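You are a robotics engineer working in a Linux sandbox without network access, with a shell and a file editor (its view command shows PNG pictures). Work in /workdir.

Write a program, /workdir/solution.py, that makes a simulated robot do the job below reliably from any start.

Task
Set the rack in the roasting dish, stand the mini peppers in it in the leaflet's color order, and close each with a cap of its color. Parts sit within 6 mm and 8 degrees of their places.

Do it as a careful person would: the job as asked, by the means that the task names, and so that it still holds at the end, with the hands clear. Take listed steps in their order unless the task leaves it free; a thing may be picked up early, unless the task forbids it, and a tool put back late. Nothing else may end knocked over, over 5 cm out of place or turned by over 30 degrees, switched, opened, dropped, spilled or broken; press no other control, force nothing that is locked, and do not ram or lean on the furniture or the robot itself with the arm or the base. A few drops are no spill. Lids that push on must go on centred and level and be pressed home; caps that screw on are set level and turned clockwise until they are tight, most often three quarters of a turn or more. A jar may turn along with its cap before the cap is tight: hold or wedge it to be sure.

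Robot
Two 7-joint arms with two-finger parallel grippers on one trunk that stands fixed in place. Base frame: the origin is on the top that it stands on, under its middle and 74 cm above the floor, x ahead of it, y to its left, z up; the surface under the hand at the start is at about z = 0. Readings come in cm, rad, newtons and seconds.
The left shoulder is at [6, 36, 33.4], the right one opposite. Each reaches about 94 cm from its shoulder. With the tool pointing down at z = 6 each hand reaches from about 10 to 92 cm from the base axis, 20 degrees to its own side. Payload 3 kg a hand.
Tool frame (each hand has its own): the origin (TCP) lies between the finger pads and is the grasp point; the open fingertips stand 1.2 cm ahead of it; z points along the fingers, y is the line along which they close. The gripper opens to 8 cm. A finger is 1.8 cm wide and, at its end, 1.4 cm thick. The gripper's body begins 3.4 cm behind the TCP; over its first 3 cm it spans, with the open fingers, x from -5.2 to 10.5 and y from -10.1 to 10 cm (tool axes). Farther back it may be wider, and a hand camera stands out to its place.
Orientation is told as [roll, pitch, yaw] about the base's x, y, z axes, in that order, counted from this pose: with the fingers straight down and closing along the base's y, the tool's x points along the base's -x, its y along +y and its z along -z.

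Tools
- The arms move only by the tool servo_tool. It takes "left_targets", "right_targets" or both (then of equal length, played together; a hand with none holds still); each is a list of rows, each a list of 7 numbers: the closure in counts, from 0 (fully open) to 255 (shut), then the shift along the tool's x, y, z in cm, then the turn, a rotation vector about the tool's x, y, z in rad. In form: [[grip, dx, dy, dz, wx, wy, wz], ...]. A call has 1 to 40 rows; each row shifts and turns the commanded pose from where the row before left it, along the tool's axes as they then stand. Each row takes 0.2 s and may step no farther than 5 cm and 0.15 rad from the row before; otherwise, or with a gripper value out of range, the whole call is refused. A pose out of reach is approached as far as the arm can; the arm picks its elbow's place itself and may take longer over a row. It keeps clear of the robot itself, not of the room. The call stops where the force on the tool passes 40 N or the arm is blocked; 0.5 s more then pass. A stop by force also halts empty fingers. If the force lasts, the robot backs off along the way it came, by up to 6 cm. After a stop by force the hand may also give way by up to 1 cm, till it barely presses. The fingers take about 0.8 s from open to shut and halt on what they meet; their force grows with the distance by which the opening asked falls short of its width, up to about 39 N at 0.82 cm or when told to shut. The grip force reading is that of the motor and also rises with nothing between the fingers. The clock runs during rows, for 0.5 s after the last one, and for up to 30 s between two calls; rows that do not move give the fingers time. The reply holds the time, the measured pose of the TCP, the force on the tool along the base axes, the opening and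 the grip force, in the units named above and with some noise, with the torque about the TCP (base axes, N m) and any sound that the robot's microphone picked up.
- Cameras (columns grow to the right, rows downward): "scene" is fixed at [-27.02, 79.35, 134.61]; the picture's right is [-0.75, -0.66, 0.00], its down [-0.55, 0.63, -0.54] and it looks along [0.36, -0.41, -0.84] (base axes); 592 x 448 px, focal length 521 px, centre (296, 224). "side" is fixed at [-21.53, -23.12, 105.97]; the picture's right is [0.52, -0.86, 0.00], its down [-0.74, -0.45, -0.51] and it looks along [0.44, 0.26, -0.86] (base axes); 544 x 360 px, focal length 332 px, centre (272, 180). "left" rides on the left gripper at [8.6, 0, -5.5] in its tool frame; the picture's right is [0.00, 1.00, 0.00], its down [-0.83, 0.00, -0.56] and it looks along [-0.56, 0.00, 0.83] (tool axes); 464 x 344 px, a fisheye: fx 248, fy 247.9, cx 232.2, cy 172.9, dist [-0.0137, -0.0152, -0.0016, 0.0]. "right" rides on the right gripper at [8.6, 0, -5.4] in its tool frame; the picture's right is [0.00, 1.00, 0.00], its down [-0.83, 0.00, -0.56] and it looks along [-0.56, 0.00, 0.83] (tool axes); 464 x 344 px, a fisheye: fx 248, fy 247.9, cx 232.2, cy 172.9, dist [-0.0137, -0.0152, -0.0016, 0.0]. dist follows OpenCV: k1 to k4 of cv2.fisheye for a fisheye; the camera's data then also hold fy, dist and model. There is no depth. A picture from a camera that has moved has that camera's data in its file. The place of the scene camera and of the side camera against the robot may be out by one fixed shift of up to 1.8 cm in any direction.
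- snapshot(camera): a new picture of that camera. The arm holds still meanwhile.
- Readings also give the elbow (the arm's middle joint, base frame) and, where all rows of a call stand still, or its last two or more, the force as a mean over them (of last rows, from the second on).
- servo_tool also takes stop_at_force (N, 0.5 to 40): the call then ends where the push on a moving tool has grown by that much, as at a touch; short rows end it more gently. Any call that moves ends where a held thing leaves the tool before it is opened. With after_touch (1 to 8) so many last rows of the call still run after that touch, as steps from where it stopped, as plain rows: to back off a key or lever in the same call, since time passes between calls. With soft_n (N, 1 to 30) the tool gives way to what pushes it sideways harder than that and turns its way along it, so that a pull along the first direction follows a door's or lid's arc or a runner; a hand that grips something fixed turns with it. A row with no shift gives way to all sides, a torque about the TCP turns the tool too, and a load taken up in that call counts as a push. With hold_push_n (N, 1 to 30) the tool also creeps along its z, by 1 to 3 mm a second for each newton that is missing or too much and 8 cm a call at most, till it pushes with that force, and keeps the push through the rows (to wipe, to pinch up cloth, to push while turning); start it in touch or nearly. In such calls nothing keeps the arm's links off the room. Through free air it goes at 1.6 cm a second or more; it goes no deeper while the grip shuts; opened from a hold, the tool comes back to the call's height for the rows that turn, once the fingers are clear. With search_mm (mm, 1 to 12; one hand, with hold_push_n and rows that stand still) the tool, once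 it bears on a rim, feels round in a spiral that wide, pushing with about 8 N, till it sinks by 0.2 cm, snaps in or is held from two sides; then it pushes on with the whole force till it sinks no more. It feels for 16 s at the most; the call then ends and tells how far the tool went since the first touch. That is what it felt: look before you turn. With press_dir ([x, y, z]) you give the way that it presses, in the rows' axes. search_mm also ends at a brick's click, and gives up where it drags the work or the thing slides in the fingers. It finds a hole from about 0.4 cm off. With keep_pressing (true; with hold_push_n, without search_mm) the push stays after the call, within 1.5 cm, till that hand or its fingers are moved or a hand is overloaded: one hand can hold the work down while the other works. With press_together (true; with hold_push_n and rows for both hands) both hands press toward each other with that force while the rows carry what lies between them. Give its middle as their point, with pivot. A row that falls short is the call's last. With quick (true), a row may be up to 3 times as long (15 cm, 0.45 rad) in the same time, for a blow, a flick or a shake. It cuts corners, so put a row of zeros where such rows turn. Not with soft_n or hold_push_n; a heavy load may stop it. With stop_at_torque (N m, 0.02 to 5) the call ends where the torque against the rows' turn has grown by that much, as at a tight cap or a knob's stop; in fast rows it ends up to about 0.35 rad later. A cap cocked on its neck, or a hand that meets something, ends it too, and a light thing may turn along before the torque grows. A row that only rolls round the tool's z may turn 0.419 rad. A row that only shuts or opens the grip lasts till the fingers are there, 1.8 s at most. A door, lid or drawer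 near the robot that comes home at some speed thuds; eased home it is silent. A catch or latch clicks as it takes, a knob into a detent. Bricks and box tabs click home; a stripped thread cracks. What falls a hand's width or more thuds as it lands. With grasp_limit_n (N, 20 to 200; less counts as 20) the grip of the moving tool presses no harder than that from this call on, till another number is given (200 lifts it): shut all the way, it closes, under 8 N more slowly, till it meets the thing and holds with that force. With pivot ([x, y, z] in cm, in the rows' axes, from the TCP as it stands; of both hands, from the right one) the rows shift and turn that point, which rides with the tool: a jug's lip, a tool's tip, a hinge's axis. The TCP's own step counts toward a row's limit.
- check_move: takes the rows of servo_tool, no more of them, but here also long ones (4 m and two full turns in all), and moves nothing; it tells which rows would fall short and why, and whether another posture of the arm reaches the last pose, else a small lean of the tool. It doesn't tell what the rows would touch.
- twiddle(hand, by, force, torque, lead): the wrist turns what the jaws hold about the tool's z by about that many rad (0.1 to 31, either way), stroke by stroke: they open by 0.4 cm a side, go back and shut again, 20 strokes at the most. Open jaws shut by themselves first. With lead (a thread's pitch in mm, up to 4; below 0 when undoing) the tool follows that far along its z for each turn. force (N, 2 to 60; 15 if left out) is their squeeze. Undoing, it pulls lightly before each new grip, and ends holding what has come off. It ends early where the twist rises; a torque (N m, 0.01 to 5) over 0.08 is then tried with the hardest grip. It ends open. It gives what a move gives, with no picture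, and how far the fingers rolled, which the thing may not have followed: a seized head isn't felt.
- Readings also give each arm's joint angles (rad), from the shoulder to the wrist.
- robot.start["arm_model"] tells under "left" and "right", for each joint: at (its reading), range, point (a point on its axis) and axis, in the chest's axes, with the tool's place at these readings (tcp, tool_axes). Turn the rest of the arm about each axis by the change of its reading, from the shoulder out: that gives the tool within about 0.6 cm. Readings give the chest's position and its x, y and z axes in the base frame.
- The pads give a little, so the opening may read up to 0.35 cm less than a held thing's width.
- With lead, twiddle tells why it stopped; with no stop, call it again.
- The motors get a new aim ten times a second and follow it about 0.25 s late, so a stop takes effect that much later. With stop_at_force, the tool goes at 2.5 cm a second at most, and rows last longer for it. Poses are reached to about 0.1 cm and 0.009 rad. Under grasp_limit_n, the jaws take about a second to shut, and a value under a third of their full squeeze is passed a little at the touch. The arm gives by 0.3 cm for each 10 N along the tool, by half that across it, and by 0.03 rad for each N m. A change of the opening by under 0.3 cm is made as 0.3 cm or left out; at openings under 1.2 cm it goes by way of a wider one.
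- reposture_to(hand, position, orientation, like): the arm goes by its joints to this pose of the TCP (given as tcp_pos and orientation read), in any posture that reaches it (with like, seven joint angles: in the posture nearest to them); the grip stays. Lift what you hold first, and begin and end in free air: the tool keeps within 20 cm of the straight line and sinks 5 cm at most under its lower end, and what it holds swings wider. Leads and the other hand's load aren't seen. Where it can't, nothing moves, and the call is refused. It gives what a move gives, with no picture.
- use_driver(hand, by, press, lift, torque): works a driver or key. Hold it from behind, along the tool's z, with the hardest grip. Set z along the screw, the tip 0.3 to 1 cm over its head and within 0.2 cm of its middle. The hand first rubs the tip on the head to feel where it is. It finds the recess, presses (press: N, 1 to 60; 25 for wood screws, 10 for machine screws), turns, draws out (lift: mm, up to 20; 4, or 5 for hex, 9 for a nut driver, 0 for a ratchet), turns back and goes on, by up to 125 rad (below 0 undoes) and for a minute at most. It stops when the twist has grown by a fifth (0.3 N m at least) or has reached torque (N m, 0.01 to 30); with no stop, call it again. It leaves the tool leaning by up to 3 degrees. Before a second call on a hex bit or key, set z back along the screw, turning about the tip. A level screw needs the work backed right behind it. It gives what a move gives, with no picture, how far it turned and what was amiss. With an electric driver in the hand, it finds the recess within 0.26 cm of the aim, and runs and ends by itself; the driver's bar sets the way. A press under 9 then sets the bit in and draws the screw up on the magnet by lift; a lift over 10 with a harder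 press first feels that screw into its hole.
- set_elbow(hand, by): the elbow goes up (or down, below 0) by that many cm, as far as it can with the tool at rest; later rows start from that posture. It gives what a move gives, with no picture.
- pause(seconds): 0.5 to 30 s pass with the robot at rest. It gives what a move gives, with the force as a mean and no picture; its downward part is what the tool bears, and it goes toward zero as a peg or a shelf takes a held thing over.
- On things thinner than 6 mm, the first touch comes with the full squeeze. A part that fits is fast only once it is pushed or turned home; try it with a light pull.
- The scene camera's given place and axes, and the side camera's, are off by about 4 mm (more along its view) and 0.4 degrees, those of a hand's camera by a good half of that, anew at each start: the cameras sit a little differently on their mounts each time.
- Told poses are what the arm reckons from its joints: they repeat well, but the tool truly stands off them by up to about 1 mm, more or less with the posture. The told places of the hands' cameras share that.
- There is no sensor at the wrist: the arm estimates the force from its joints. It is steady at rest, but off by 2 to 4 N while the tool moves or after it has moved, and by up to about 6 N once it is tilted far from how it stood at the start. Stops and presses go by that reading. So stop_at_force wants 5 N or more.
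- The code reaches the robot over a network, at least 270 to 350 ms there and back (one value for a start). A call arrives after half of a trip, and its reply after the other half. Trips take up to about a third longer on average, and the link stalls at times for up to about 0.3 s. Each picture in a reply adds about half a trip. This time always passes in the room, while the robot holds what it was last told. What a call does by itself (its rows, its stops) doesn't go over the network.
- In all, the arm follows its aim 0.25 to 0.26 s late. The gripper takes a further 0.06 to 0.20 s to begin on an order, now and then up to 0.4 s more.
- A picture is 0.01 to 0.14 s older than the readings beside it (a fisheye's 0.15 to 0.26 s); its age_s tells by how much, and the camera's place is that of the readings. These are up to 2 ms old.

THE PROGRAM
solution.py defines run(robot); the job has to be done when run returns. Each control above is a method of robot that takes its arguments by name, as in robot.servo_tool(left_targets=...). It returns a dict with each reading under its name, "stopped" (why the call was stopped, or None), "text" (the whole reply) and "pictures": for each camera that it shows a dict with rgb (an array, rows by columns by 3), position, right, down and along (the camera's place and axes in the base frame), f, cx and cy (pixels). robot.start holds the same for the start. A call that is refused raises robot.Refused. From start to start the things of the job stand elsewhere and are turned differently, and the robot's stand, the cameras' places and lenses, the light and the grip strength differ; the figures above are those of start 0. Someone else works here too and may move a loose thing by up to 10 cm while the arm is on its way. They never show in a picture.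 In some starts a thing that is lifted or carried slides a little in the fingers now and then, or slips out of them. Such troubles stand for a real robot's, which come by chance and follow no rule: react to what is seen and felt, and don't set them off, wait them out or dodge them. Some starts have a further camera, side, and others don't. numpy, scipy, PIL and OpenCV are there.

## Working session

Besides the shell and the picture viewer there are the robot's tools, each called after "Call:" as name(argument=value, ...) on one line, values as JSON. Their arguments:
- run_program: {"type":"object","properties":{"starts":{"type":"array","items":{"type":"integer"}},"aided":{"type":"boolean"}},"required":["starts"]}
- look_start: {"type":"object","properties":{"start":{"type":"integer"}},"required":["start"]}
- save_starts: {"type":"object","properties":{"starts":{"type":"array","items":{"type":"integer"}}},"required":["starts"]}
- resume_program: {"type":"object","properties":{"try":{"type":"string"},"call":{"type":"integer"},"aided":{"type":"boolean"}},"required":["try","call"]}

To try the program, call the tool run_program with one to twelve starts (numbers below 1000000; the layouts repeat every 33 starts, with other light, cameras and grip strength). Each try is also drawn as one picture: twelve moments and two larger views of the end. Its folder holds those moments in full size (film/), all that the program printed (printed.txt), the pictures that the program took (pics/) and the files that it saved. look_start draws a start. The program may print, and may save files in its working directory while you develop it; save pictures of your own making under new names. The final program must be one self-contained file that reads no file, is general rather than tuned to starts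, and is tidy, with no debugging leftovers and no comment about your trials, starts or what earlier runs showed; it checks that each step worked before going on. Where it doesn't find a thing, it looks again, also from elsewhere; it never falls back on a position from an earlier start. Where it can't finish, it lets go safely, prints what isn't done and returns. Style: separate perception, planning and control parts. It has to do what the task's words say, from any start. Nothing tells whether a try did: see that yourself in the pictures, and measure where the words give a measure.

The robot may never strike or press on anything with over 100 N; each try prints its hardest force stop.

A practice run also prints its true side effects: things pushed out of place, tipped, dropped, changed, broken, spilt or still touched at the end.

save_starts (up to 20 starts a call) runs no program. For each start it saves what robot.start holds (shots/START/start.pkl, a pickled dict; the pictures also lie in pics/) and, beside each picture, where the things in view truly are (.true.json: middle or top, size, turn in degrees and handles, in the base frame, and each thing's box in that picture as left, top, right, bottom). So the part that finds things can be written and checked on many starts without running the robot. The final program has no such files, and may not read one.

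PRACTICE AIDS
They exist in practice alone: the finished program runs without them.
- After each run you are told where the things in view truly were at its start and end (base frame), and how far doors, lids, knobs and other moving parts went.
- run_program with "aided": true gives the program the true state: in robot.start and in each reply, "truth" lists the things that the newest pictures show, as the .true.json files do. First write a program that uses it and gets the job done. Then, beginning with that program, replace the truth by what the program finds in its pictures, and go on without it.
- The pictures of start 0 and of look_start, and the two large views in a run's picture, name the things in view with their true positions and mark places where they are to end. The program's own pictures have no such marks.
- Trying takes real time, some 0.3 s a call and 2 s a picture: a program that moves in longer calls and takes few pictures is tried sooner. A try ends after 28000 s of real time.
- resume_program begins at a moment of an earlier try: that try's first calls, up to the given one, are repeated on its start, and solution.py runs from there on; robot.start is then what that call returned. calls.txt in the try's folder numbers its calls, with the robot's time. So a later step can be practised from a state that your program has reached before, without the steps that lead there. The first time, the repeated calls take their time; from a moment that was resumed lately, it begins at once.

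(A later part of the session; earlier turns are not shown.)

```bash
cd /workdir; cat dev/tr.sh; wc -l runs/036_start281/trace.txt; bash dev/tr.sh 036_start281 180 330 200 | head -150
```

```text
#!/bin/bash
# tr.sh RUN from to [width]
awk -F'[# ]' -v a=$2 -v b=$3 '/^#/{on=($2>=a && $2<=b)} on' /workdir/runs/$1/trace.txt | sed -E 's/ dish\[[^]]*\]//; s/ rack\[[^]]*\]//; s/ t[0-9]+ c[0-9]+ +/ /; s/, /,/g; s/take_in -> //' | cut -c1-${4:-190}
743 runs/036_start281/trace.txt
#180 servo left [27.76,-16.23,3.81] gap 4.83 F [0.1,-1.0,0.8] {'grasp_limit_n': 20}  
#181 servo left [27.72,-16.25,12.82] gap 4.83 F [0.4,-2.6,1.1]   
#181 plan_place -> left tcp[30.1,7.2,4.7] z[-0.29,0.58,-0.76] cost2.7
#182 repos left [35.49,-2.66,13.09] gap 4.83 F [0.6,-0.9,-1.4]   
#183 repos left [30.07,7.21,13.78] gap 4.83 F [1.1,-0.5,-2.6]   
#184 pic45 7P 8C LOAD orange pepper c[29.54,7.91,12.11] tilt11 s0.98 v1 intool[2.68,0.02,3.66]
#185 servo left [33.57,10.07,14.76] gap 4.83 F [-0.3,0.7,-2.0]   
#185 PRINT DROP orange pepper [ 8.3  7.3 13.1]
#186 servo left [33.55,10.04,14.76] gap 8.0 F [-0.2,0.8,-1.2]   
#187 servo left [33.56,10.04,14.73] gap 0.0 F [-0.2,0.9,-1.1] {'grasp_limit_n': 20}  
#188 servo left [33.56,10.04,14.73] gap 8.0 F [-0.3,0.8,-1.1]   
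#188 PRINT Trying again: the orange pepper slipped out of the fingers.
#188 search 
#189 repos left [33.79,9.75,18.37] gap 8.0 F [0.0,0.5,-1.4]   
#190 repos left [34.11,9.77,22.11] gap 8.0 F [-0.5,1.6,-1.2]   
#191 repos left [34.44,10.2,25.84] gap 8.0 F [0.9,-0.1,-0.1]   
#192 pic46 8P 8C
#193 repos left [27.08,5.59,23.28] gap 8.0 F [-0.3,0.4,-0.5]   
#194 repos left [23.13,7.37,16.96] gap 8.0 F [-0.8,-0.9,1.4]   
#195 pic47 8P 8C
#195 next_move -> orange pepper hole None cost 7.8
#196 repos left [38.76,13.12,30.85] gap 8.0 F [-0.2,-0.4,-1.3]   
#197 repos left [47.37,34.29,44.43] gap 8.0 F [0.2,-0.7,0.4]   
#198 repos left [41.99,60.96,43.34] gap 8.0 F [0.0,1.0,0.8]   
#199 repos right [46.67,-13.33,29.28] gap 6.03 F [-0.9,-1.3,-1.2]   
#200 repos right [25.8,10.74,14.59] gap 6.03 F [-1.6,-0.7,-1.2]   
#201 servo right [25.82,10.73,14.6] gap 7.33 F [-1.6,-0.8,-1.1]   
#202 pic48 8P 8C
#202 take orange pepper c[26.21,10.65,5.25] tilt87 s0.96 v3 | right tcp[25.8,10.7,5.6] z[0.29,-0.02,-0.96] cost1.6 | right tcp[32.3,-14.2,4.3] z[-0.81,0.47,-0.34] cost4.1
#203 servo right [25.81,10.66,11.68] gap 7.33 F [-0.8,-1.4,0.2]   
#204 servo right [25.76,10.61,5.59] gap 7.33 F [-0.6,-1.8,-0.2] {'stop_at_force': 8.0}  
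#205 servo right [25.75,10.61,5.59] gap 4.81 F [-0.6,-1.6,-0.1] {'grasp_limit_n': 20}  
#206 servo right [25.75,10.61,14.53] gap 3.4 F [-1.2,-0.5,-0.7]   STOP stopped in row 6 (right hand): the held thing left the tool; the commanded pose is now the measured one
#207 servo right [25.75,10.59,14.51] gap 7.96 F [-1.8,0.3,-0.7]   
#207 search 
#208 repos right [46.88,-13.58,29.62] gap 7.96 F [-0.8,-0.3,-4.1]   
#209 repos right [41.98,-40.79,43.35] gap 7.96 F [0.4,0.4,-3.1]   
#210 repos left [27.68,10.73,25.78] gap 8.0 F [-1.6,0.0,-0.9]   
#211 pic49 8P 8C
#212 repos left [27.11,9.34,22.7] gap 8.0 F [-1.3,0.9,1.1]   
#213 repos left [26.37,8.25,19.52] gap 8.0 F [-0.4,0.2,0.0]   
#214 repos left [25.44,7.54,16.47] gap 8.0 F [-2.2,-0.1,0.0]   
#215 pic50 8P 8C
#216 repos left [26.62,11.04,19.89] gap 8.0 F [-0.3,1.0,-0.8]   
#217 repos left [27.43,15.09,23.02] gap 8.0 F [-1.8,0.1,-1.1]   
#218 repos left [27.79,19.71,25.82] gap 8.0 F [-1.1,0.3,-0.5]   
#219 pic51 8P 8C
#219 next_move -> red pepper hole None cost 14.8
#220 repos left [41.97,61.05,43.42] gap 8.0 F [-0.8,0.9,-1.7]   
#221 repos right [50.02,-33.75,14.43] gap 7.96 F [-1.6,-1.5,0.6]   
#222 repos right [65.46,-25.94,7.88] gap 7.96 F [-2.1,-0.1,-1.2]   
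#223 servo right [65.41,-26.0,7.85] gap 7.46 F [-1.5,0.2,-1.3]   
#224 pic52 8P 8C
#225 repos right [60.66,-27.2,7.15] gap 7.46 F [-0.9,-1.8,0.4]   
#226 repos right [54.03,-35.82,7.78] gap 7.46 F [-0.1,-0.8,-1.7]   
#227 repos right [65.76,-25.42,7.65] gap 7.46 F [1.2,-1.0,-2.3]   
#228 pic53 8P 8C
#228 take red pepper c[66.26,-25.84,2.36] tilt84 s0.93 v3 | right tcp[65.7,-25.4,2.7] z[0.83,-0.21,-0.51] cost10.6 | right tcp[47.8,-26.0,3.3] z[0.09,0.0,-1.0] cost2.6
#229 servo right [65.65,-25.43,7.77] gap 7.46 F [-0.3,0.4,-3.1]   
#230 servo right [65.73,-25.48,2.73] gap 7.46 F [0.0,0.4,-3.7] {'stop_at_force': 8.0}  
#231 servo right [65.73,-25.46,2.73] gap 4.91 F [-0.4,0.5,-3.2] {'grasp_limit_n': 20}  
#232 servo right [65.74,-25.47,7.76] gap 4.91 F [1.0,0.2,-2.5]   
#232 plan_place -> right tcp[47.6,-26.0,3.2] z[0.09,-0.03,-1.0] cost2.5
#233 repos right [55.45,-26.55,9.77] gap 4.91 F [-1.5,-0.7,-2.1]   
#234 repos right [47.61,-26.0,12.25] gap 4.79 F [-1.9,-0.9,-3.6]   
#235 pic54 7P 8C LOAD red pepper c[48.02,-26.05,10.74] tilt81 s0.97 v1 intool[0.19,-2.6,1.77]
#235 plan_place -> right tcp[47.7,-26.1,4.0] z[0.01,0.08,-1.0] cost0.4
#236 servo right [47.71,-26.14,10.93] gap 4.79 F [-1.4,0.3,-1.0]   
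#237 servo right [47.65,-26.11,4.11] gap 4.77 F [-0.1,0.8,-2.8] {'stop_at_force': 8.0}  
#237 release red pepper c[47.94,-25.97,2.58] tilt85 s0.97 v1
#238 servo right [47.62,-26.1,4.04] gap 7.48 F [-0.1,0.0,-2.7]   
#239 servo right [47.59,-26.11,13.16] gap 7.48 F [-1.3,-0.1,-2.9]   
#240 pic55 8P 8C
#240 search 
#241 repos right [49.25,-26.59,25.8] gap 7.48 F [-0.9,-1.1,-1.4]   
#242 pic56 8P 8C
#242 next_move -> red pepper hole None cost 9.5
#243 repos right [45.96,-25.93,21.38] gap 7.48 F [0.4,-0.9,-1.6]   
#244 repos right [42.66,-25.83,17.51] gap 7.48 F [-2.9,0.3,-2.0]  dq[0.2,0.0,-0.2,-0.0,0.0,0.0,-0.0] 
#245 repos right [51.47,-24.63,11.97] gap 7.48 F [-2.2,-1.5,-2.5]   
#246 servo right [51.48,-24.63,11.97] gap 7.48 F [-2.4,-1.2,-2.7]   
#247 pic57 8P 8C
#247 take red pepper c[51.22,-24.86,2.44] tilt86 s0.91 v3 | right tcp[51.6,-24.7,2.8] z[-0.08,-0.27,-0.96] cost2.3 | right tcp[47.7,-23.9,3.6] z[0.79,-0.46,-0.41] cost4.4
#248 servo right [51.54,-24.68,8.8] gap 7.48 F [-1.6,-1.5,-2.2]   
#249 servo right [51.54,-24.81,2.87] gap 7.48 F [-0.4,-2.7,-3.2] {'stop_at_force': 8.0}  
#250 servo right [51.54,-24.81,2.88] gap 4.6 F [-0.4,-2.5,-3.3] {'grasp_limit_n': 20}  
#251 servo right [51.51,-24.77,11.84] gap 4.6 F [0.7,-0.7,-3.9]   
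#251 plan_place -> right tcp[47.7,-23.8,3.6] z[0.79,-0.46,-0.41] cost4.4
#252 repos right [46.49,-27.53,10.25] gap 4.6 F [0.9,0.6,-4.6]   
#253 repos right [47.72,-23.89,12.59] gap 4.6 F [-0.4,-0.4,-3.5]   
#254 pic58 7P 8C LOAD red pepper c[48.07,-24.07,12.08] tilt12 s0.93 v1 intool[-3.14,-0.0,1.17]
#254 plan_place -> right tcp[47.7,-23.8,3.6] z[0.78,-0.45,-0.44] cost2.6
#255 servo right [47.74,-23.79,10.57] gap 4.6 F [0.5,0.2,-4.8]   
#256 servo right [47.64,-23.84,3.63] gap 4.6 F [0.9,-0.6,-3.1] {'stop_at_force': 8.0}  
#256 release red pepper c[47.98,-24.01,3.11] tilt14 s0.93 v1
#257 servo right [47.63,-23.84,3.62] gap 5.8 F [1.2,-0.7,-3.7]   
#258 servo right [47.63,-23.9,12.54] gap 5.8 F [0.9,1.8,-4.2]   
#259 pic59 8P 8C
#259 next_move -> red pepper hole None cost 3.4
#260 repos right [40.36,-35.02,12.05] gap 5.8 F [-1.0,1.8,-2.2]   
#261 repos right [47.08,-23.52,13.41] gap 5.8 F [-1.3,-2.0,-0.9]   
#262 servo right [47.07,-23.52,13.42] gap 7.29 F [-1.3,-2.0,-0.8]   
#263 pic60 8P 8C
#263 take red pepper c[47.26,-23.63,2.92] tilt1 s0.99 v2 | right tcp[47.3,-23.7,4.3] z[-0.14,0.09,-0.99] cost0.3 | right tcp[46.1,-24.0,4.3] z[-0.15,0.09,-0.98] cost0.2
#264 servo right [47.31,-23.59,10.29] gap 7.29 F [-0.6,-0.9,-1.2]   
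#265 servo right [47.3,-23.74,4.34] gap 7.29 F [-0.9,-0.7,-0.4] {'stop_at_force': 8.0}  
#266 servo right [47.32,-23.71,4.35] gap 4.77 F [-1.7,-0.8,-1.1] {'grasp_limit_n': 20}  
#267 servo right [47.26,-23.67,13.33] gap 4.75 F [-0.1,-2.0,-1.9]   
#267 plan_place -> right tcp[46.1,-24.1,4.3] z[-0.13,0.13,-0.98] cost0.3
#268 repos right [46.08,-24.09,13.42] gap 4.75 F [-0.7,-1.8,-1.0]   
#269 pic61 7P 8C LOAD red pepper c[45.95,-23.84,11.9] tilt3 s0.90 v1 intool[0.64,0.0,4.38]
#269 plan_place -> right tcp[46.1,-24.3,4.4] z[-0.13,0.18,-0.98] cost0.4
#270 servo right [46.14,-24.33,11.23] gap 4.75 F [-1.1,-2.1,-2.0]   
#271 servo right [46.11,-24.25,5.64] gap 4.72 F [-1.5,-1.9,-1.1] {'stop_at_force': 8.0}  STOP stopped in row 17 (right hand): the force on the tool changed by as much as was asked; the commanded pose 
#272 servo right [46.16,-24.38,13.43] gap 4.72 F [-1.7,0.8,-2.5]   
#272 plan_place -> right tcp[46.0,-24.4,4.4] z[-0.03,0.22,-0.98] cost1.5
#273 repos right [45.95,-24.33,13.42] gap 4.72 F [-1.4,-0.1,-2.7]  dq[0.3,-0.0,-0.3,-0.0,0.0,0.0,-0.0] 
#274 pic62 7P 8C LOAD red pepper c[45.91,-23.99,10.77] tilt3 s0.93 v1 intool[0.99,0.04,5.46]
#274 plan_place -> right tcp[46.1,-24.4,5.5] z[-0.06,0.25,-0.97] cost0.5
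#275 servo right [46.12,-24.43,12.43] gap 4.72 F [-1.9,-2.3,-2.2]   
#276 servo right [46.24,-24.51,5.61] gap 4.72 F [-0.1,-1.3,0.0] {'stop_at_force': 8.0}  STOP stopped in row 18 (right hand): the force on the tool changed by as much as was asked; the commanded pose n
#276 release red pepper c[46.11,-24.11,2.97] tilt0 s0.93 v1
#277 servo right [46.23,-24.51,5.61] gap 5.92 F [-0.4,-1.3,-0.1]   
#278 servo right [46.22,-24.48,14.66] gap 5.92 F [-1.0,-1.6,-0.9]   
#279 pic63 8P 8C
#279 next_move -> red pepper hole None cost 1.0
#280 repos right [46.09,-24.33,13.43] gap 5.92 F [-1.1,-1.1,0.4]  dq[-0.4,0.0,0.4,0.0,-0.0,-0.0,0.0] 
#281 servo right [46.08,-24.33,13.42] gap 7.33 F [-0.9,-1.3,0.4]   
#282 pic64 8P 8C
#283 repos right [46.52,-24.04,15.19] gap 7.33 F [-3.0,-0.6,-2.2]  dq[-0.2,-0.0,0.2,-0.0,0.0,0.0,-0.0] 
#284 repos right [46.94,-23.9,17.25] gap 7.33 F [-2.7,-0.5,-1.1]   
#285 pic65 8P 8C
#286 repos right [46.14,-24.12,13.31] gap 7.33 F [-0.8,-2.9,0.0]   
#287 pic66 8P 8C
#287 take red pepper c[46.1,-24.14,2.94] tilt1 s1.00 v3 | right tcp[46.1,-24.2,4.3] z[-0.15,0.03,-0.99] cost0.2 | right tcp[46.1,-24.0,4.3] z[-0.17,0.0,-0.98] cost0.2
#288 servo right [46.14,-24.2,10.3] gap 7.33 F [-0.6,-0.2,-2.8]   
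#289 servo right [46.13,-24.22,4.45] gap 7.33 F [0.8,-1.1,-1.6] {'stop_at_force': 8.0}  
#290 servo right [46.12,-24.21,4.45] gap 4.81 F [0.8,-1.0,-1.5] {'grasp_limit_n': 20}  
#291 servo right [46.05,-24.18,13.43] gap 4.81 F [-1.2,-1.2,-3.1]   
#291 plan_place -> right tcp[46.1,-24.0,4.4] z[-0.16,0.04,-0.99] cost0.2
#292 pic67 7P 8C LOAD red pepper c[45.94,-24.12,11.85] tilt2 s0.97 v1 intool[0.63,-0.01,4.43]
#292 plan_place -> right tcp[46.1,-24.1,4.5] z[-0.17,0.06,-0.98] cost0.3
#293 servo right [46.18,-24.11,11.39] gap 4.81 F [-1.3,-0.6,-1.8]   
#294 servo right [46.1,-24.1,4.48] gap 4.98 F [-0.6,-2.4,-0.8] {'stop_at_force': 8.0}  
#294 release red pepper c[45.97,-24.0,2.91] tilt0 s0.97 v1
#295 servo right [46.1,-24.11,4.49] gap 5.98 F [-0.4,-2.5,-0.5]   
#296 servo right [46.07,-24.04,13.49] gap 5.98 F [-1.5,-2.0,-1.9]   
#297 pic68 8P 8C
#297 next_move -> red pepper hole None cost 0.5
#298 repos right [46.1,-24.01,13.37] gap 5.98 F [-0.7,-1.4,-0.9]   
```

```bash
cd /workdir; cat src/80_job.py
```

```text
# ----------------------------------------------------------------------------------------------
# The job
# ----------------------------------------------------------------------------------------------

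OVERVIEWS = ((36, -28), (38, 18), (38, 62))
SEARCH_SPOTS = ((22, -8), (24, -40), (52, -38), (50, -10), (20, 20), (24, 60), (54, 56), (46, 76), (40, 36))
TOUCH, STRIDE, PATIENCE = 8.0, 1.3, 20
SQUEEZE = {RACK: 40, PEPPER: 20, CAP: 20}


@dataclass
class Load:
    """A part in a hand, with its pose in the tool's frame."""
    pick: Stop
    part: Part
    in_tool: np.ndarray
    width: float

    @property
    def hand(self):
        return self.pick.hand


class Job:
    """Looks, plans and moves in turn, always going on from what the pictures last showed."""

    def __init__(self, robot):
        self.control, self.world = Control(robot), World()
        self.arms = self.control.arms
        self.mounts = {hand: np.eye(4) for hand in HANDS}
        self.casts = {hand: [] for hand in HANDS}       # the colour cast of each picture so far
        self.shunned = {hand: [] for hand in HANDS}     # postures from which something failed
        self.rests, self.recent, self.load = {}, [], None
        self.last_spot, self.unfound = None, 0          # of the part in work; parts that a search missed
        self.approved = False                           # by a last look at the filled dish
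        self.rng = np.random.default_rng(0)

    # Moving about ------------------------------------------------------------------------------

    def holds(self, hand):
        return self.load is not None and self.load.hand == hand

    def holds_rack(self):
        return self.load is not None and self.load.part.shape is RACK

    def carried(self):
        return replace(self.load.part, pose=self.control.tool(self.load.hand) @ self.load.in_tool)

    def space(self, hand):
        solids = world_solids(self.world)
        if self.load and not self.holds(hand):
            solids += part_solids(self.carried())
        return Space(self.arms, hand, self.control.postures(), solids)

    def spheres(self, hand):
        spheres = hand_balls(self.control.gap(hand))
        if self.holds(hand):
            return np.vstack([spheres, placed(self.load.in_tool, part_balls(self.load.part.shape))])
        return spheres

    def planner(self):
        return Planner(self.arms, self.control.postures(), self.rests, self.shunned)

    def go(self, hand, goal):
        """Take the arm to a posture along a free path."""
        barred = []
        level = 0.35 if self.holds(hand) and self.holds_rack() else None
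        for _ in range(5):
            space = self.space(hand)
            if travel(space.q, goal) < 0.05:
                return
            path = space.route(goal, self.spheres(hand), self.rng, barred, level)
            if path is None:
                break
            for q in path:
                if not self.stride_to(hand, q):
                    barred.append((self.control.postures()[hand], q))
                    break
            if space.arm.akin(self.control.postures()[hand], goal):
                return
        self.shunned[hand].append(goal)
        raise NoWay(f"the {hand} arm found no free way")

    def stride_to(self, hand, goal):
        """Go straight to a posture, in strides too short for the robot to pick a way of its own."""
        start = self.control.postures()[hand]
        for q in np.linspace(start, goal, 2 + int(np.abs(goal - start).max() / STRIDE))[1:]:
            before = self.control.postures()[hand]
            if not self.control.repose(hand, q):
                return False
            self.check_move(hand, before)
            if not self.arms[hand].akin(self.control.postures()[hand], q):
                return False
        return True

    def make_room_for(self, hand):
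        other = other_hand(hand)
        if other in self.rests and not self.holds(other):
            self.go(other, self.rests[other])

    def slide(self, hand, goal):
        before = self.control.postures()[hand]
        self.control.slide(hand, goal)
        self.check_move(hand, before)

    def lift(self, stop):
        self.slide(stop.hand, raised(self.control.tool(stop.hand), stop.rise))

    def check_move(self, hand, before):
        """After a bump, go back to where the move began and keep away from there."""
        bumped, arm = self.control.bumped(), self.arms[hand]
        if bumped:
            arm.bumps.append(arm.link_balls(self.control.postures()[hand])[0])
            self.control.repose(hand, before)
        self.check_load()
        if bumped:
            raise NoWay(f"the {hand} arm met something")

    def check_load(self):
        if self.load is None:
            return
        if not self.control.lost_hold() and self.control.gap(self.load.hand) > 0.5 * self.load.width:
            return
        hand, part = self.load.hand, self.carried()
        self.load, self.recent, self.last_spot = None, [], part.centre[:2]
        self.control.open(hand)
        if part.shape is RACK:
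            self.world.rack = flat_pose(*part.centre[:2], yaw_of(part.pose))
            self.world.doubts |= {"dish", "rack"}
        raise StepFailed(f"the {part} slipped out of the fingers")

    # Looking -----------------------------------------------------------------------------------

    def picture(self, hand):
        """A picture from where the hand is; it also shows how the hand holds its load."""
        control, load = self.control, self.load
        screens = screen_solids(self.arms, hand, control.postures())
        if self.world.leaflet is not None:
            screens += leaflet_solids(self.world.leaflet)
        view = View(control.picture(hand), hand, control.tool(hand), control.gap(hand), self.mounts[hand],
                    screens, self.casts[hand])
        self.casts[hand].append(view.cast)
        if self.holds(hand):
            seen = find_in_hand(self.world, view, self.carried())
            load.part = seen
            if seen.score > 0.5:
                load.in_tool = np.linalg.inv(view.tool) @ seen.pose
        if load:
            mark_carried(view, self.carried())
        return view

    def take_in(self, view, dish_confirmed=True):
        update_parts(self.world, view, self.recent, dish_confirmed)
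        self.recent = self.recent[-3:] + [view]

    def look(self, hand):
        self.study(self.picture(hand))

    def study(self, view):
        """Update the world by a new picture, and clear up any doubt that it raises."""
        dish_confirmed = update_furnishings(self.world, view)
        if not self.world.doubts:
            self.take_in(view, dish_confirmed)
        self.clear_up()

    def clear_up(self):
        """Find the dish and the rack anew, from above, if they may have been moved."""
        world = self.world
        if world.doubts and self.holds_rack():
            self.go(self.load.hand, self.load.pick.hover)
        for name in sorted(world.doubts):
            find_again = find_dish_again if name == "dish" else find_rack_again
            for heading, distance in ((0.0, 34), (0.7, 34), (-0.7, 42), (0.0, 34)):
                hand = self.aim(getattr(world, name)[:3, 3], distance, slant=0.2, heading=heading)
                view = hand and self.picture(hand)
                if view and find_again(world, view):
                    self.take_in(view)
                    break
                self.recent = []
            world.doubts.remove(name)

    def lookers(self, point):
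        """The hands that could look at a point, the handiest first."""
        if self.load:
            return [other_hand(self.load.hand) if self.holds_rack() else self.load.hand]
        return sorted(HANDS, key=lambda hand: abs(np.linalg.norm(self.arms[hand].shoulder[:2] - point[:2]) - 30))

    def aim(self, target, distance, hands=None, **options):
        """Bring a hand's camera to bear on a point. Gives that hand, or None."""
        target = np.array(target, float)
        for hand in hands or self.lookers(target):
            self.make_room_for(hand)
            for q in self.space(hand).lookouts(target, distance, self.spheres(hand), **options):
                with suppress(NoWay):
                    self.go(hand, q)
                    return hand
        return None

    def look_at(self, target, distance, **options):
        hand = self.aim(target, distance, **options)
        if hand:
            self.look(hand)

    # Getting to know the table -----------------------------------------------------------------

    def survey(self):
        views = self.find_furnishings()
        self.rests = {hand: self.space(hand).rest(self.world.corner) for hand in HANDS}
        self.read_leaflet()
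        for hand in self.lookers(self.world.rack[:3, 3])[::-1]:
            views += self.calibrate(hand)
        for view in views:
            remount([view], self.mounts[view.hand])
            view.screens += leaflet_solids(self.world.leaflet)
            self.take_in(view)
        for _, board in self.world.boards:
            for heading in (-0.7, 0.7):
                self.look_at(board[:3, 3], 32, slant=0.35, heading=heading)

    def find_furnishings(self):
        world, views = self.world, []
        for count, spot in enumerate(OVERVIEWS + SEARCH_SPOTS, 1):
            hand = self.aim((*spot, 0), 42, ["left" if spot[1] > 0 else "right"], slant=0.2, heading=0.0)
            views += [self.picture(hand)] if hand else []
            if count >= len(OVERVIEWS):
                find_furnishings(world, views)
                found = all(T is not None for T in (world.rack, world.dish, world.leaflet))
                if found and (len(world.boards) == len(BOARD_HALVES) or count > 6):
                    return views
        raise StepFailed("the dish, the rack or the leaflet is not to be seen")

    def calibrate(self, hand):
        """Find how the hand's camera sits, from pictures of the dish with the hand turned."""
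        for _ in range(3):
            views = [self.picture(hand) for heading in (-1.4, 0.0, 1.4)
                     if self.aim(self.world.dish[:3, 3], 30, [hand], slant=0.1, heading=heading)]
            if len(views) < 2:
                break
            find_dish_again(self.world, views[1])
            mount, dish = calibrate(views, self.world.dish)
            if min(support(DISH_EDGES, [view], dish) for view in views) > GOOD_SUPPORT:
                self.mounts[hand], self.world.dish = mount, dish
                return views
        return []

    def read_leaflet(self):
        for across, distance in ((-12, 24), (-12, 18), (0, 32), (10, 24)):
            hand = self.aim(apply(self.world.leaflet, [on_sheet(across, 7.0)])[0], distance, HANDS[::-1],
                            slant=0.6, heading=yaw_of(self.world.leaflet))
            self.world.order = hand and read_order(self.picture(hand), self.world.leaflet)
            if self.world.order:
                return
        raise StepFailed("the leaflet's colour order can't be read")

    def search(self, shape):
        """Look round the table, first where the last part was, until every open hole has its part."""
        heading = self.rng.uniform(-0.8, 0.8)
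        spots = sorted((self.world.dish[:2, 3], *OVERVIEWS, *SEARCH_SPOTS),
                       key=lambda spot: np.linalg.norm(spot - self.last_spot))
        for spot in (self.last_spot, *spots):
            self.look_at((*spot, 0), 34, slant=0.15, heading=heading)
            for part in list(self.world.parts):
                if not part.proven and np.linalg.norm(part.centre[:2] - spot) < 25.0 and self.world.missing(shape):
                    self.make_sure_of(part)
            self.unfound = self.world.missing(shape)
            if not self.unfound:
                return

    def is_fresh(self, part):
        return part in self.world.parts and any(view in part.views for view in self.recent[-3:])

    def look_closely_at(self, part):
        self.look_at(part.centre, 22, slant=0.45, away_from=part.views[-1].eye if part.views else None)

    def make_sure_of(self, part):
        """Look at a part from close by and from another side, unless it has just been seen well."""
        if part in self.world.parts and not (self.is_fresh(part) and len(part.views) > 1 and part.score > GOOD_MATCH):
            self.look_closely_at(part)

    # Carrying ----------------------------------------------------------------------------------

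    def is_above(self, stop):
        return self.arms[stop.hand].akin(self.control.postures()[stop.hand], stop.hover, HOVER_PLAY)

    def hover_over(self, stop):
        self.make_room_for(stop.hand)
        self.go(stop.hand, stop.hover)
        if not self.load:
            self.control.open(stop.hand, stop.gap)
        self.look(stop.hand)

    def line_up(self, transfer, goals):
        """Go over the part and look, until the hand is above the grip that is planned for what it saw."""
        part = transfer.part
        for attempt in range(4):
            self.hover_over(transfer.pick)
            if part.shape is RACK:
                part = self.world.rack_part()
            elif attempt == 0:
                self.make_sure_of(part)
            if part.shape is not RACK and not self.is_fresh(part):
                raise StepFailed(f"the {part} is not where it was")
            pick, transfer = transfer.pick, self.planner().transfer(self.world, part, goals(part), [transfer.pick.hand])
            if transfer is None:
                self.shunned[pick.hand].append(pick.hover)
                raise StepFailed(f"the {part} can't be taken as it lies")
            if self.is_above(transfer.pick):
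                return transfer
        raise StepFailed(f"no steady way to take the {part} was found")

    def take(self, transfer):
        pick, part, control = transfer.pick, transfer.part, self.control
        hand = pick.hand
        control.open(hand, pick.gap)
        self.slide(hand, raised(pick.tool, min(pick.rise, HOVER - 3)))
        if control.lower(hand, pick.tool, TOUCH) > 0.35:
            self.back_off(transfer, f"a finger touched something on its way to the {part}")
        gap = control.close(hand, SQUEEZE[part.shape])
        in_tool = pick.skew @ np.linalg.inv(control.tool(hand)) @ part.pose
        endwise = in_tool[1, 2]     # if so, one pad sinks into the pepper's mouth
        if not -0.7 - 0.7 * abs(endwise) < gap - transfer.width < 0.3:
            self.back_off(transfer, f"the fingers closed to {gap:.1f} cm on the {part}")
        sunk = (transfer.width - gap) * endwise
        in_tool[1, 3] += sunk / 2 - apply(in_tool, [part.shape.middle * UP])[0, 1]
        self.load, self.recent = Load(pick, part, in_tool, gap + 2 * abs(sunk)), []
        self.world = self.world.without(part)
        self.lift(pick)

    def back_off(self, transfer, reason):
        pick = transfer.pick
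        self.control.open(pick.hand, pick.gap)
        self.lift(pick)
        self.shunned[pick.hand].append(pick.hover)
        self.recent = []
        if transfer.part.shape is RACK:
            self.world.doubts.add("rack")
        self.look(pick.hand)
        raise StepFailed(reason)

    def plan_place(self, goals):
        load = self.load
        return self.planner().place(self.world, load.hand, load.part, np.linalg.inv(load.in_tool), load.width, goals)

    def put(self, goals):
        """Carry the load over one of its goals(part), look, set it down and let go."""
        hand, control, looked = self.load.hand, self.control, False
        for _ in range(8):
            place = self.plan_place(goals(self.load.part))
            if place is None:
                break
            if not (looked and self.is_above(place)):
                with suppress(NoWay):
                    self.hover_over(place)
                    if self.holds_rack():
                        self.look_at(self.world.dish[:3, 3], 34, slant=0.8)
                    looked = True
                continue
            end = raised(place.tool, 0.3 if on_a_pepper(self.load.part.shape, place.part_pose) else -0.05)
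            self.slide(hand, raised(end, HOVER - 2))
            short = control.lower(hand, end, TOUCH)
            self.check_load()
            if short < 0.4:
                return self.release(place)
            self.slide(hand, raised(place.tool, HOVER))
            self.shunned[hand].append(place.hover)
            if self.holds_rack():
                self.world.doubts.add("dish")
            looked = False
        raise StepFailed(f"the {self.load.part} could not be set down there")

    def release(self, stop):
        """Let go, draw up and see that the part has stayed behind."""
        load, part = self.load, replace(self.carried(), views=[], score=GOOD_MATCH, proven=True)
        self.control.open(load.hand, stop.gap)
        self.load, self.recent, self.last_spot = None, [], part.centre[:2]
        if part.shape is RACK:
            level = DISH_FLOOR * within(self.world.dish, (2.0, 2.0), part.centre)
            self.world.rack = flat_pose(*part.pose[:2, 3], yaw_of(part.pose), level)
        else:
            pepper = self.world.pepper_under(part)
            part.pose = atop(pepper) if pepper else part.pose
            self.world.parts.append(part)
        self.lift(stop)
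        view = self.picture(load.hand)
        if clings(self.world, view, replace(part, pose=view.tool @ load.in_tool)):
            if self.control.close(load.hand, SQUEEZE[part.shape]) > 0.5 * load.width:
                self.load, self.world = load, self.world.without(part)
                raise StepFailed(f"the {part} clung to a finger")
            self.control.open(load.hand, stop.gap)
        self.study(view)

    def put_aside(self):
        """Set the load down on a free spot, or else back where it came from."""
        part = self.carried()
        for upright in () if part.shape is RACK else (True, False):
            for goals in set_down_poses(self.world, part, self.arms, part.centre, upright):
                if self.plan_place(goals):
                    return self.put(lambda _: goals)
        hand, pick = self.load.hand, self.load.pick
        self.make_room_for(hand)
        self.go(hand, pick.hover)
        self.control.lower(hand, pick.tool, TOUCH)
        return self.release(pick)

    # The steps ---------------------------------------------------------------------------------

    def carry_out(self, move):
        def goals(part):
            poses = move.goals(self.world, part)
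            if poses is None:
                raise StepFailed(f"the {part} need not go there after all")
            return poses

        self.last_spot = move.transfer.part.centre[:2]
        self.take(self.line_up(move.transfer, goals))
        if self.holds_rack():
            self.look(self.load.hand)
        self.put(goals)

    def step(self):
        self.clear_up()
        shape = self.world.next_shape()
        if self.load:
            return self.put_aside()
        if not self.world.undone():
            return self.inspect()
        if shape is not RACK and (self.world.missing(shape) > self.unfound or not self.world.loose(shape)):
            self.search(shape)
        move = self.planner().next_move(self.world)
        if move is None:
            for part in self.world.loose(shape):
                self.look_closely_at(part)
            raise StepFailed(f"no {shape.name} can be brought to its place")
        return self.carry_out(move)

    def inspect(self):
        """Check the filled dish from low down, where a cocked cap shows best, and from above."""
        views = []
        for slant, heading in ((1.0, -0.6), (1.0, 0.6), (0.3, 0.0)):
            hand = self.aim(self.world.dish[:3, 3] + 5 * UP, 25, slant=slant, heading=heading)
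            views += [self.picture(hand)] if hand else []
        if views:
            self.study(views[-1])
            check_caps(self.world, views)
        self.approved = not self.world.undone()

    def work(self):
        self.survey()
        fewest, idle, told = len(self.world.undone()), 0, None
        while not self.approved and idle < PATIENCE:
            try:
                self.step()
            except StepFailed as reason:
                if str(reason) != told:
                    told = str(reason)
                    print(f"Trying again: {told}.")
            left = len(self.world.undone())
            fewest, idle = (left, 0) if left < fewest else (fewest, idle + 1)

    def stand_back(self):
        """Put down what is still held, and draw both arms clear."""
        for _ in range(3):
            with suppress(StepFailed):
                if self.load:
                    self.put_aside()
                for hand in self.rests:
                    self.go(hand, self.rests[hand])
                return


def run(robot):
    job = Job(robot)
    try:
        job.work()
    except StepFailed as reason:
        print(f"Giving up: {reason}.")
    job.stand_back()
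    undone = job.world.undone()
    print(f"Not in place: {', '.join(undone)}." if undone else "The job is done.")
```

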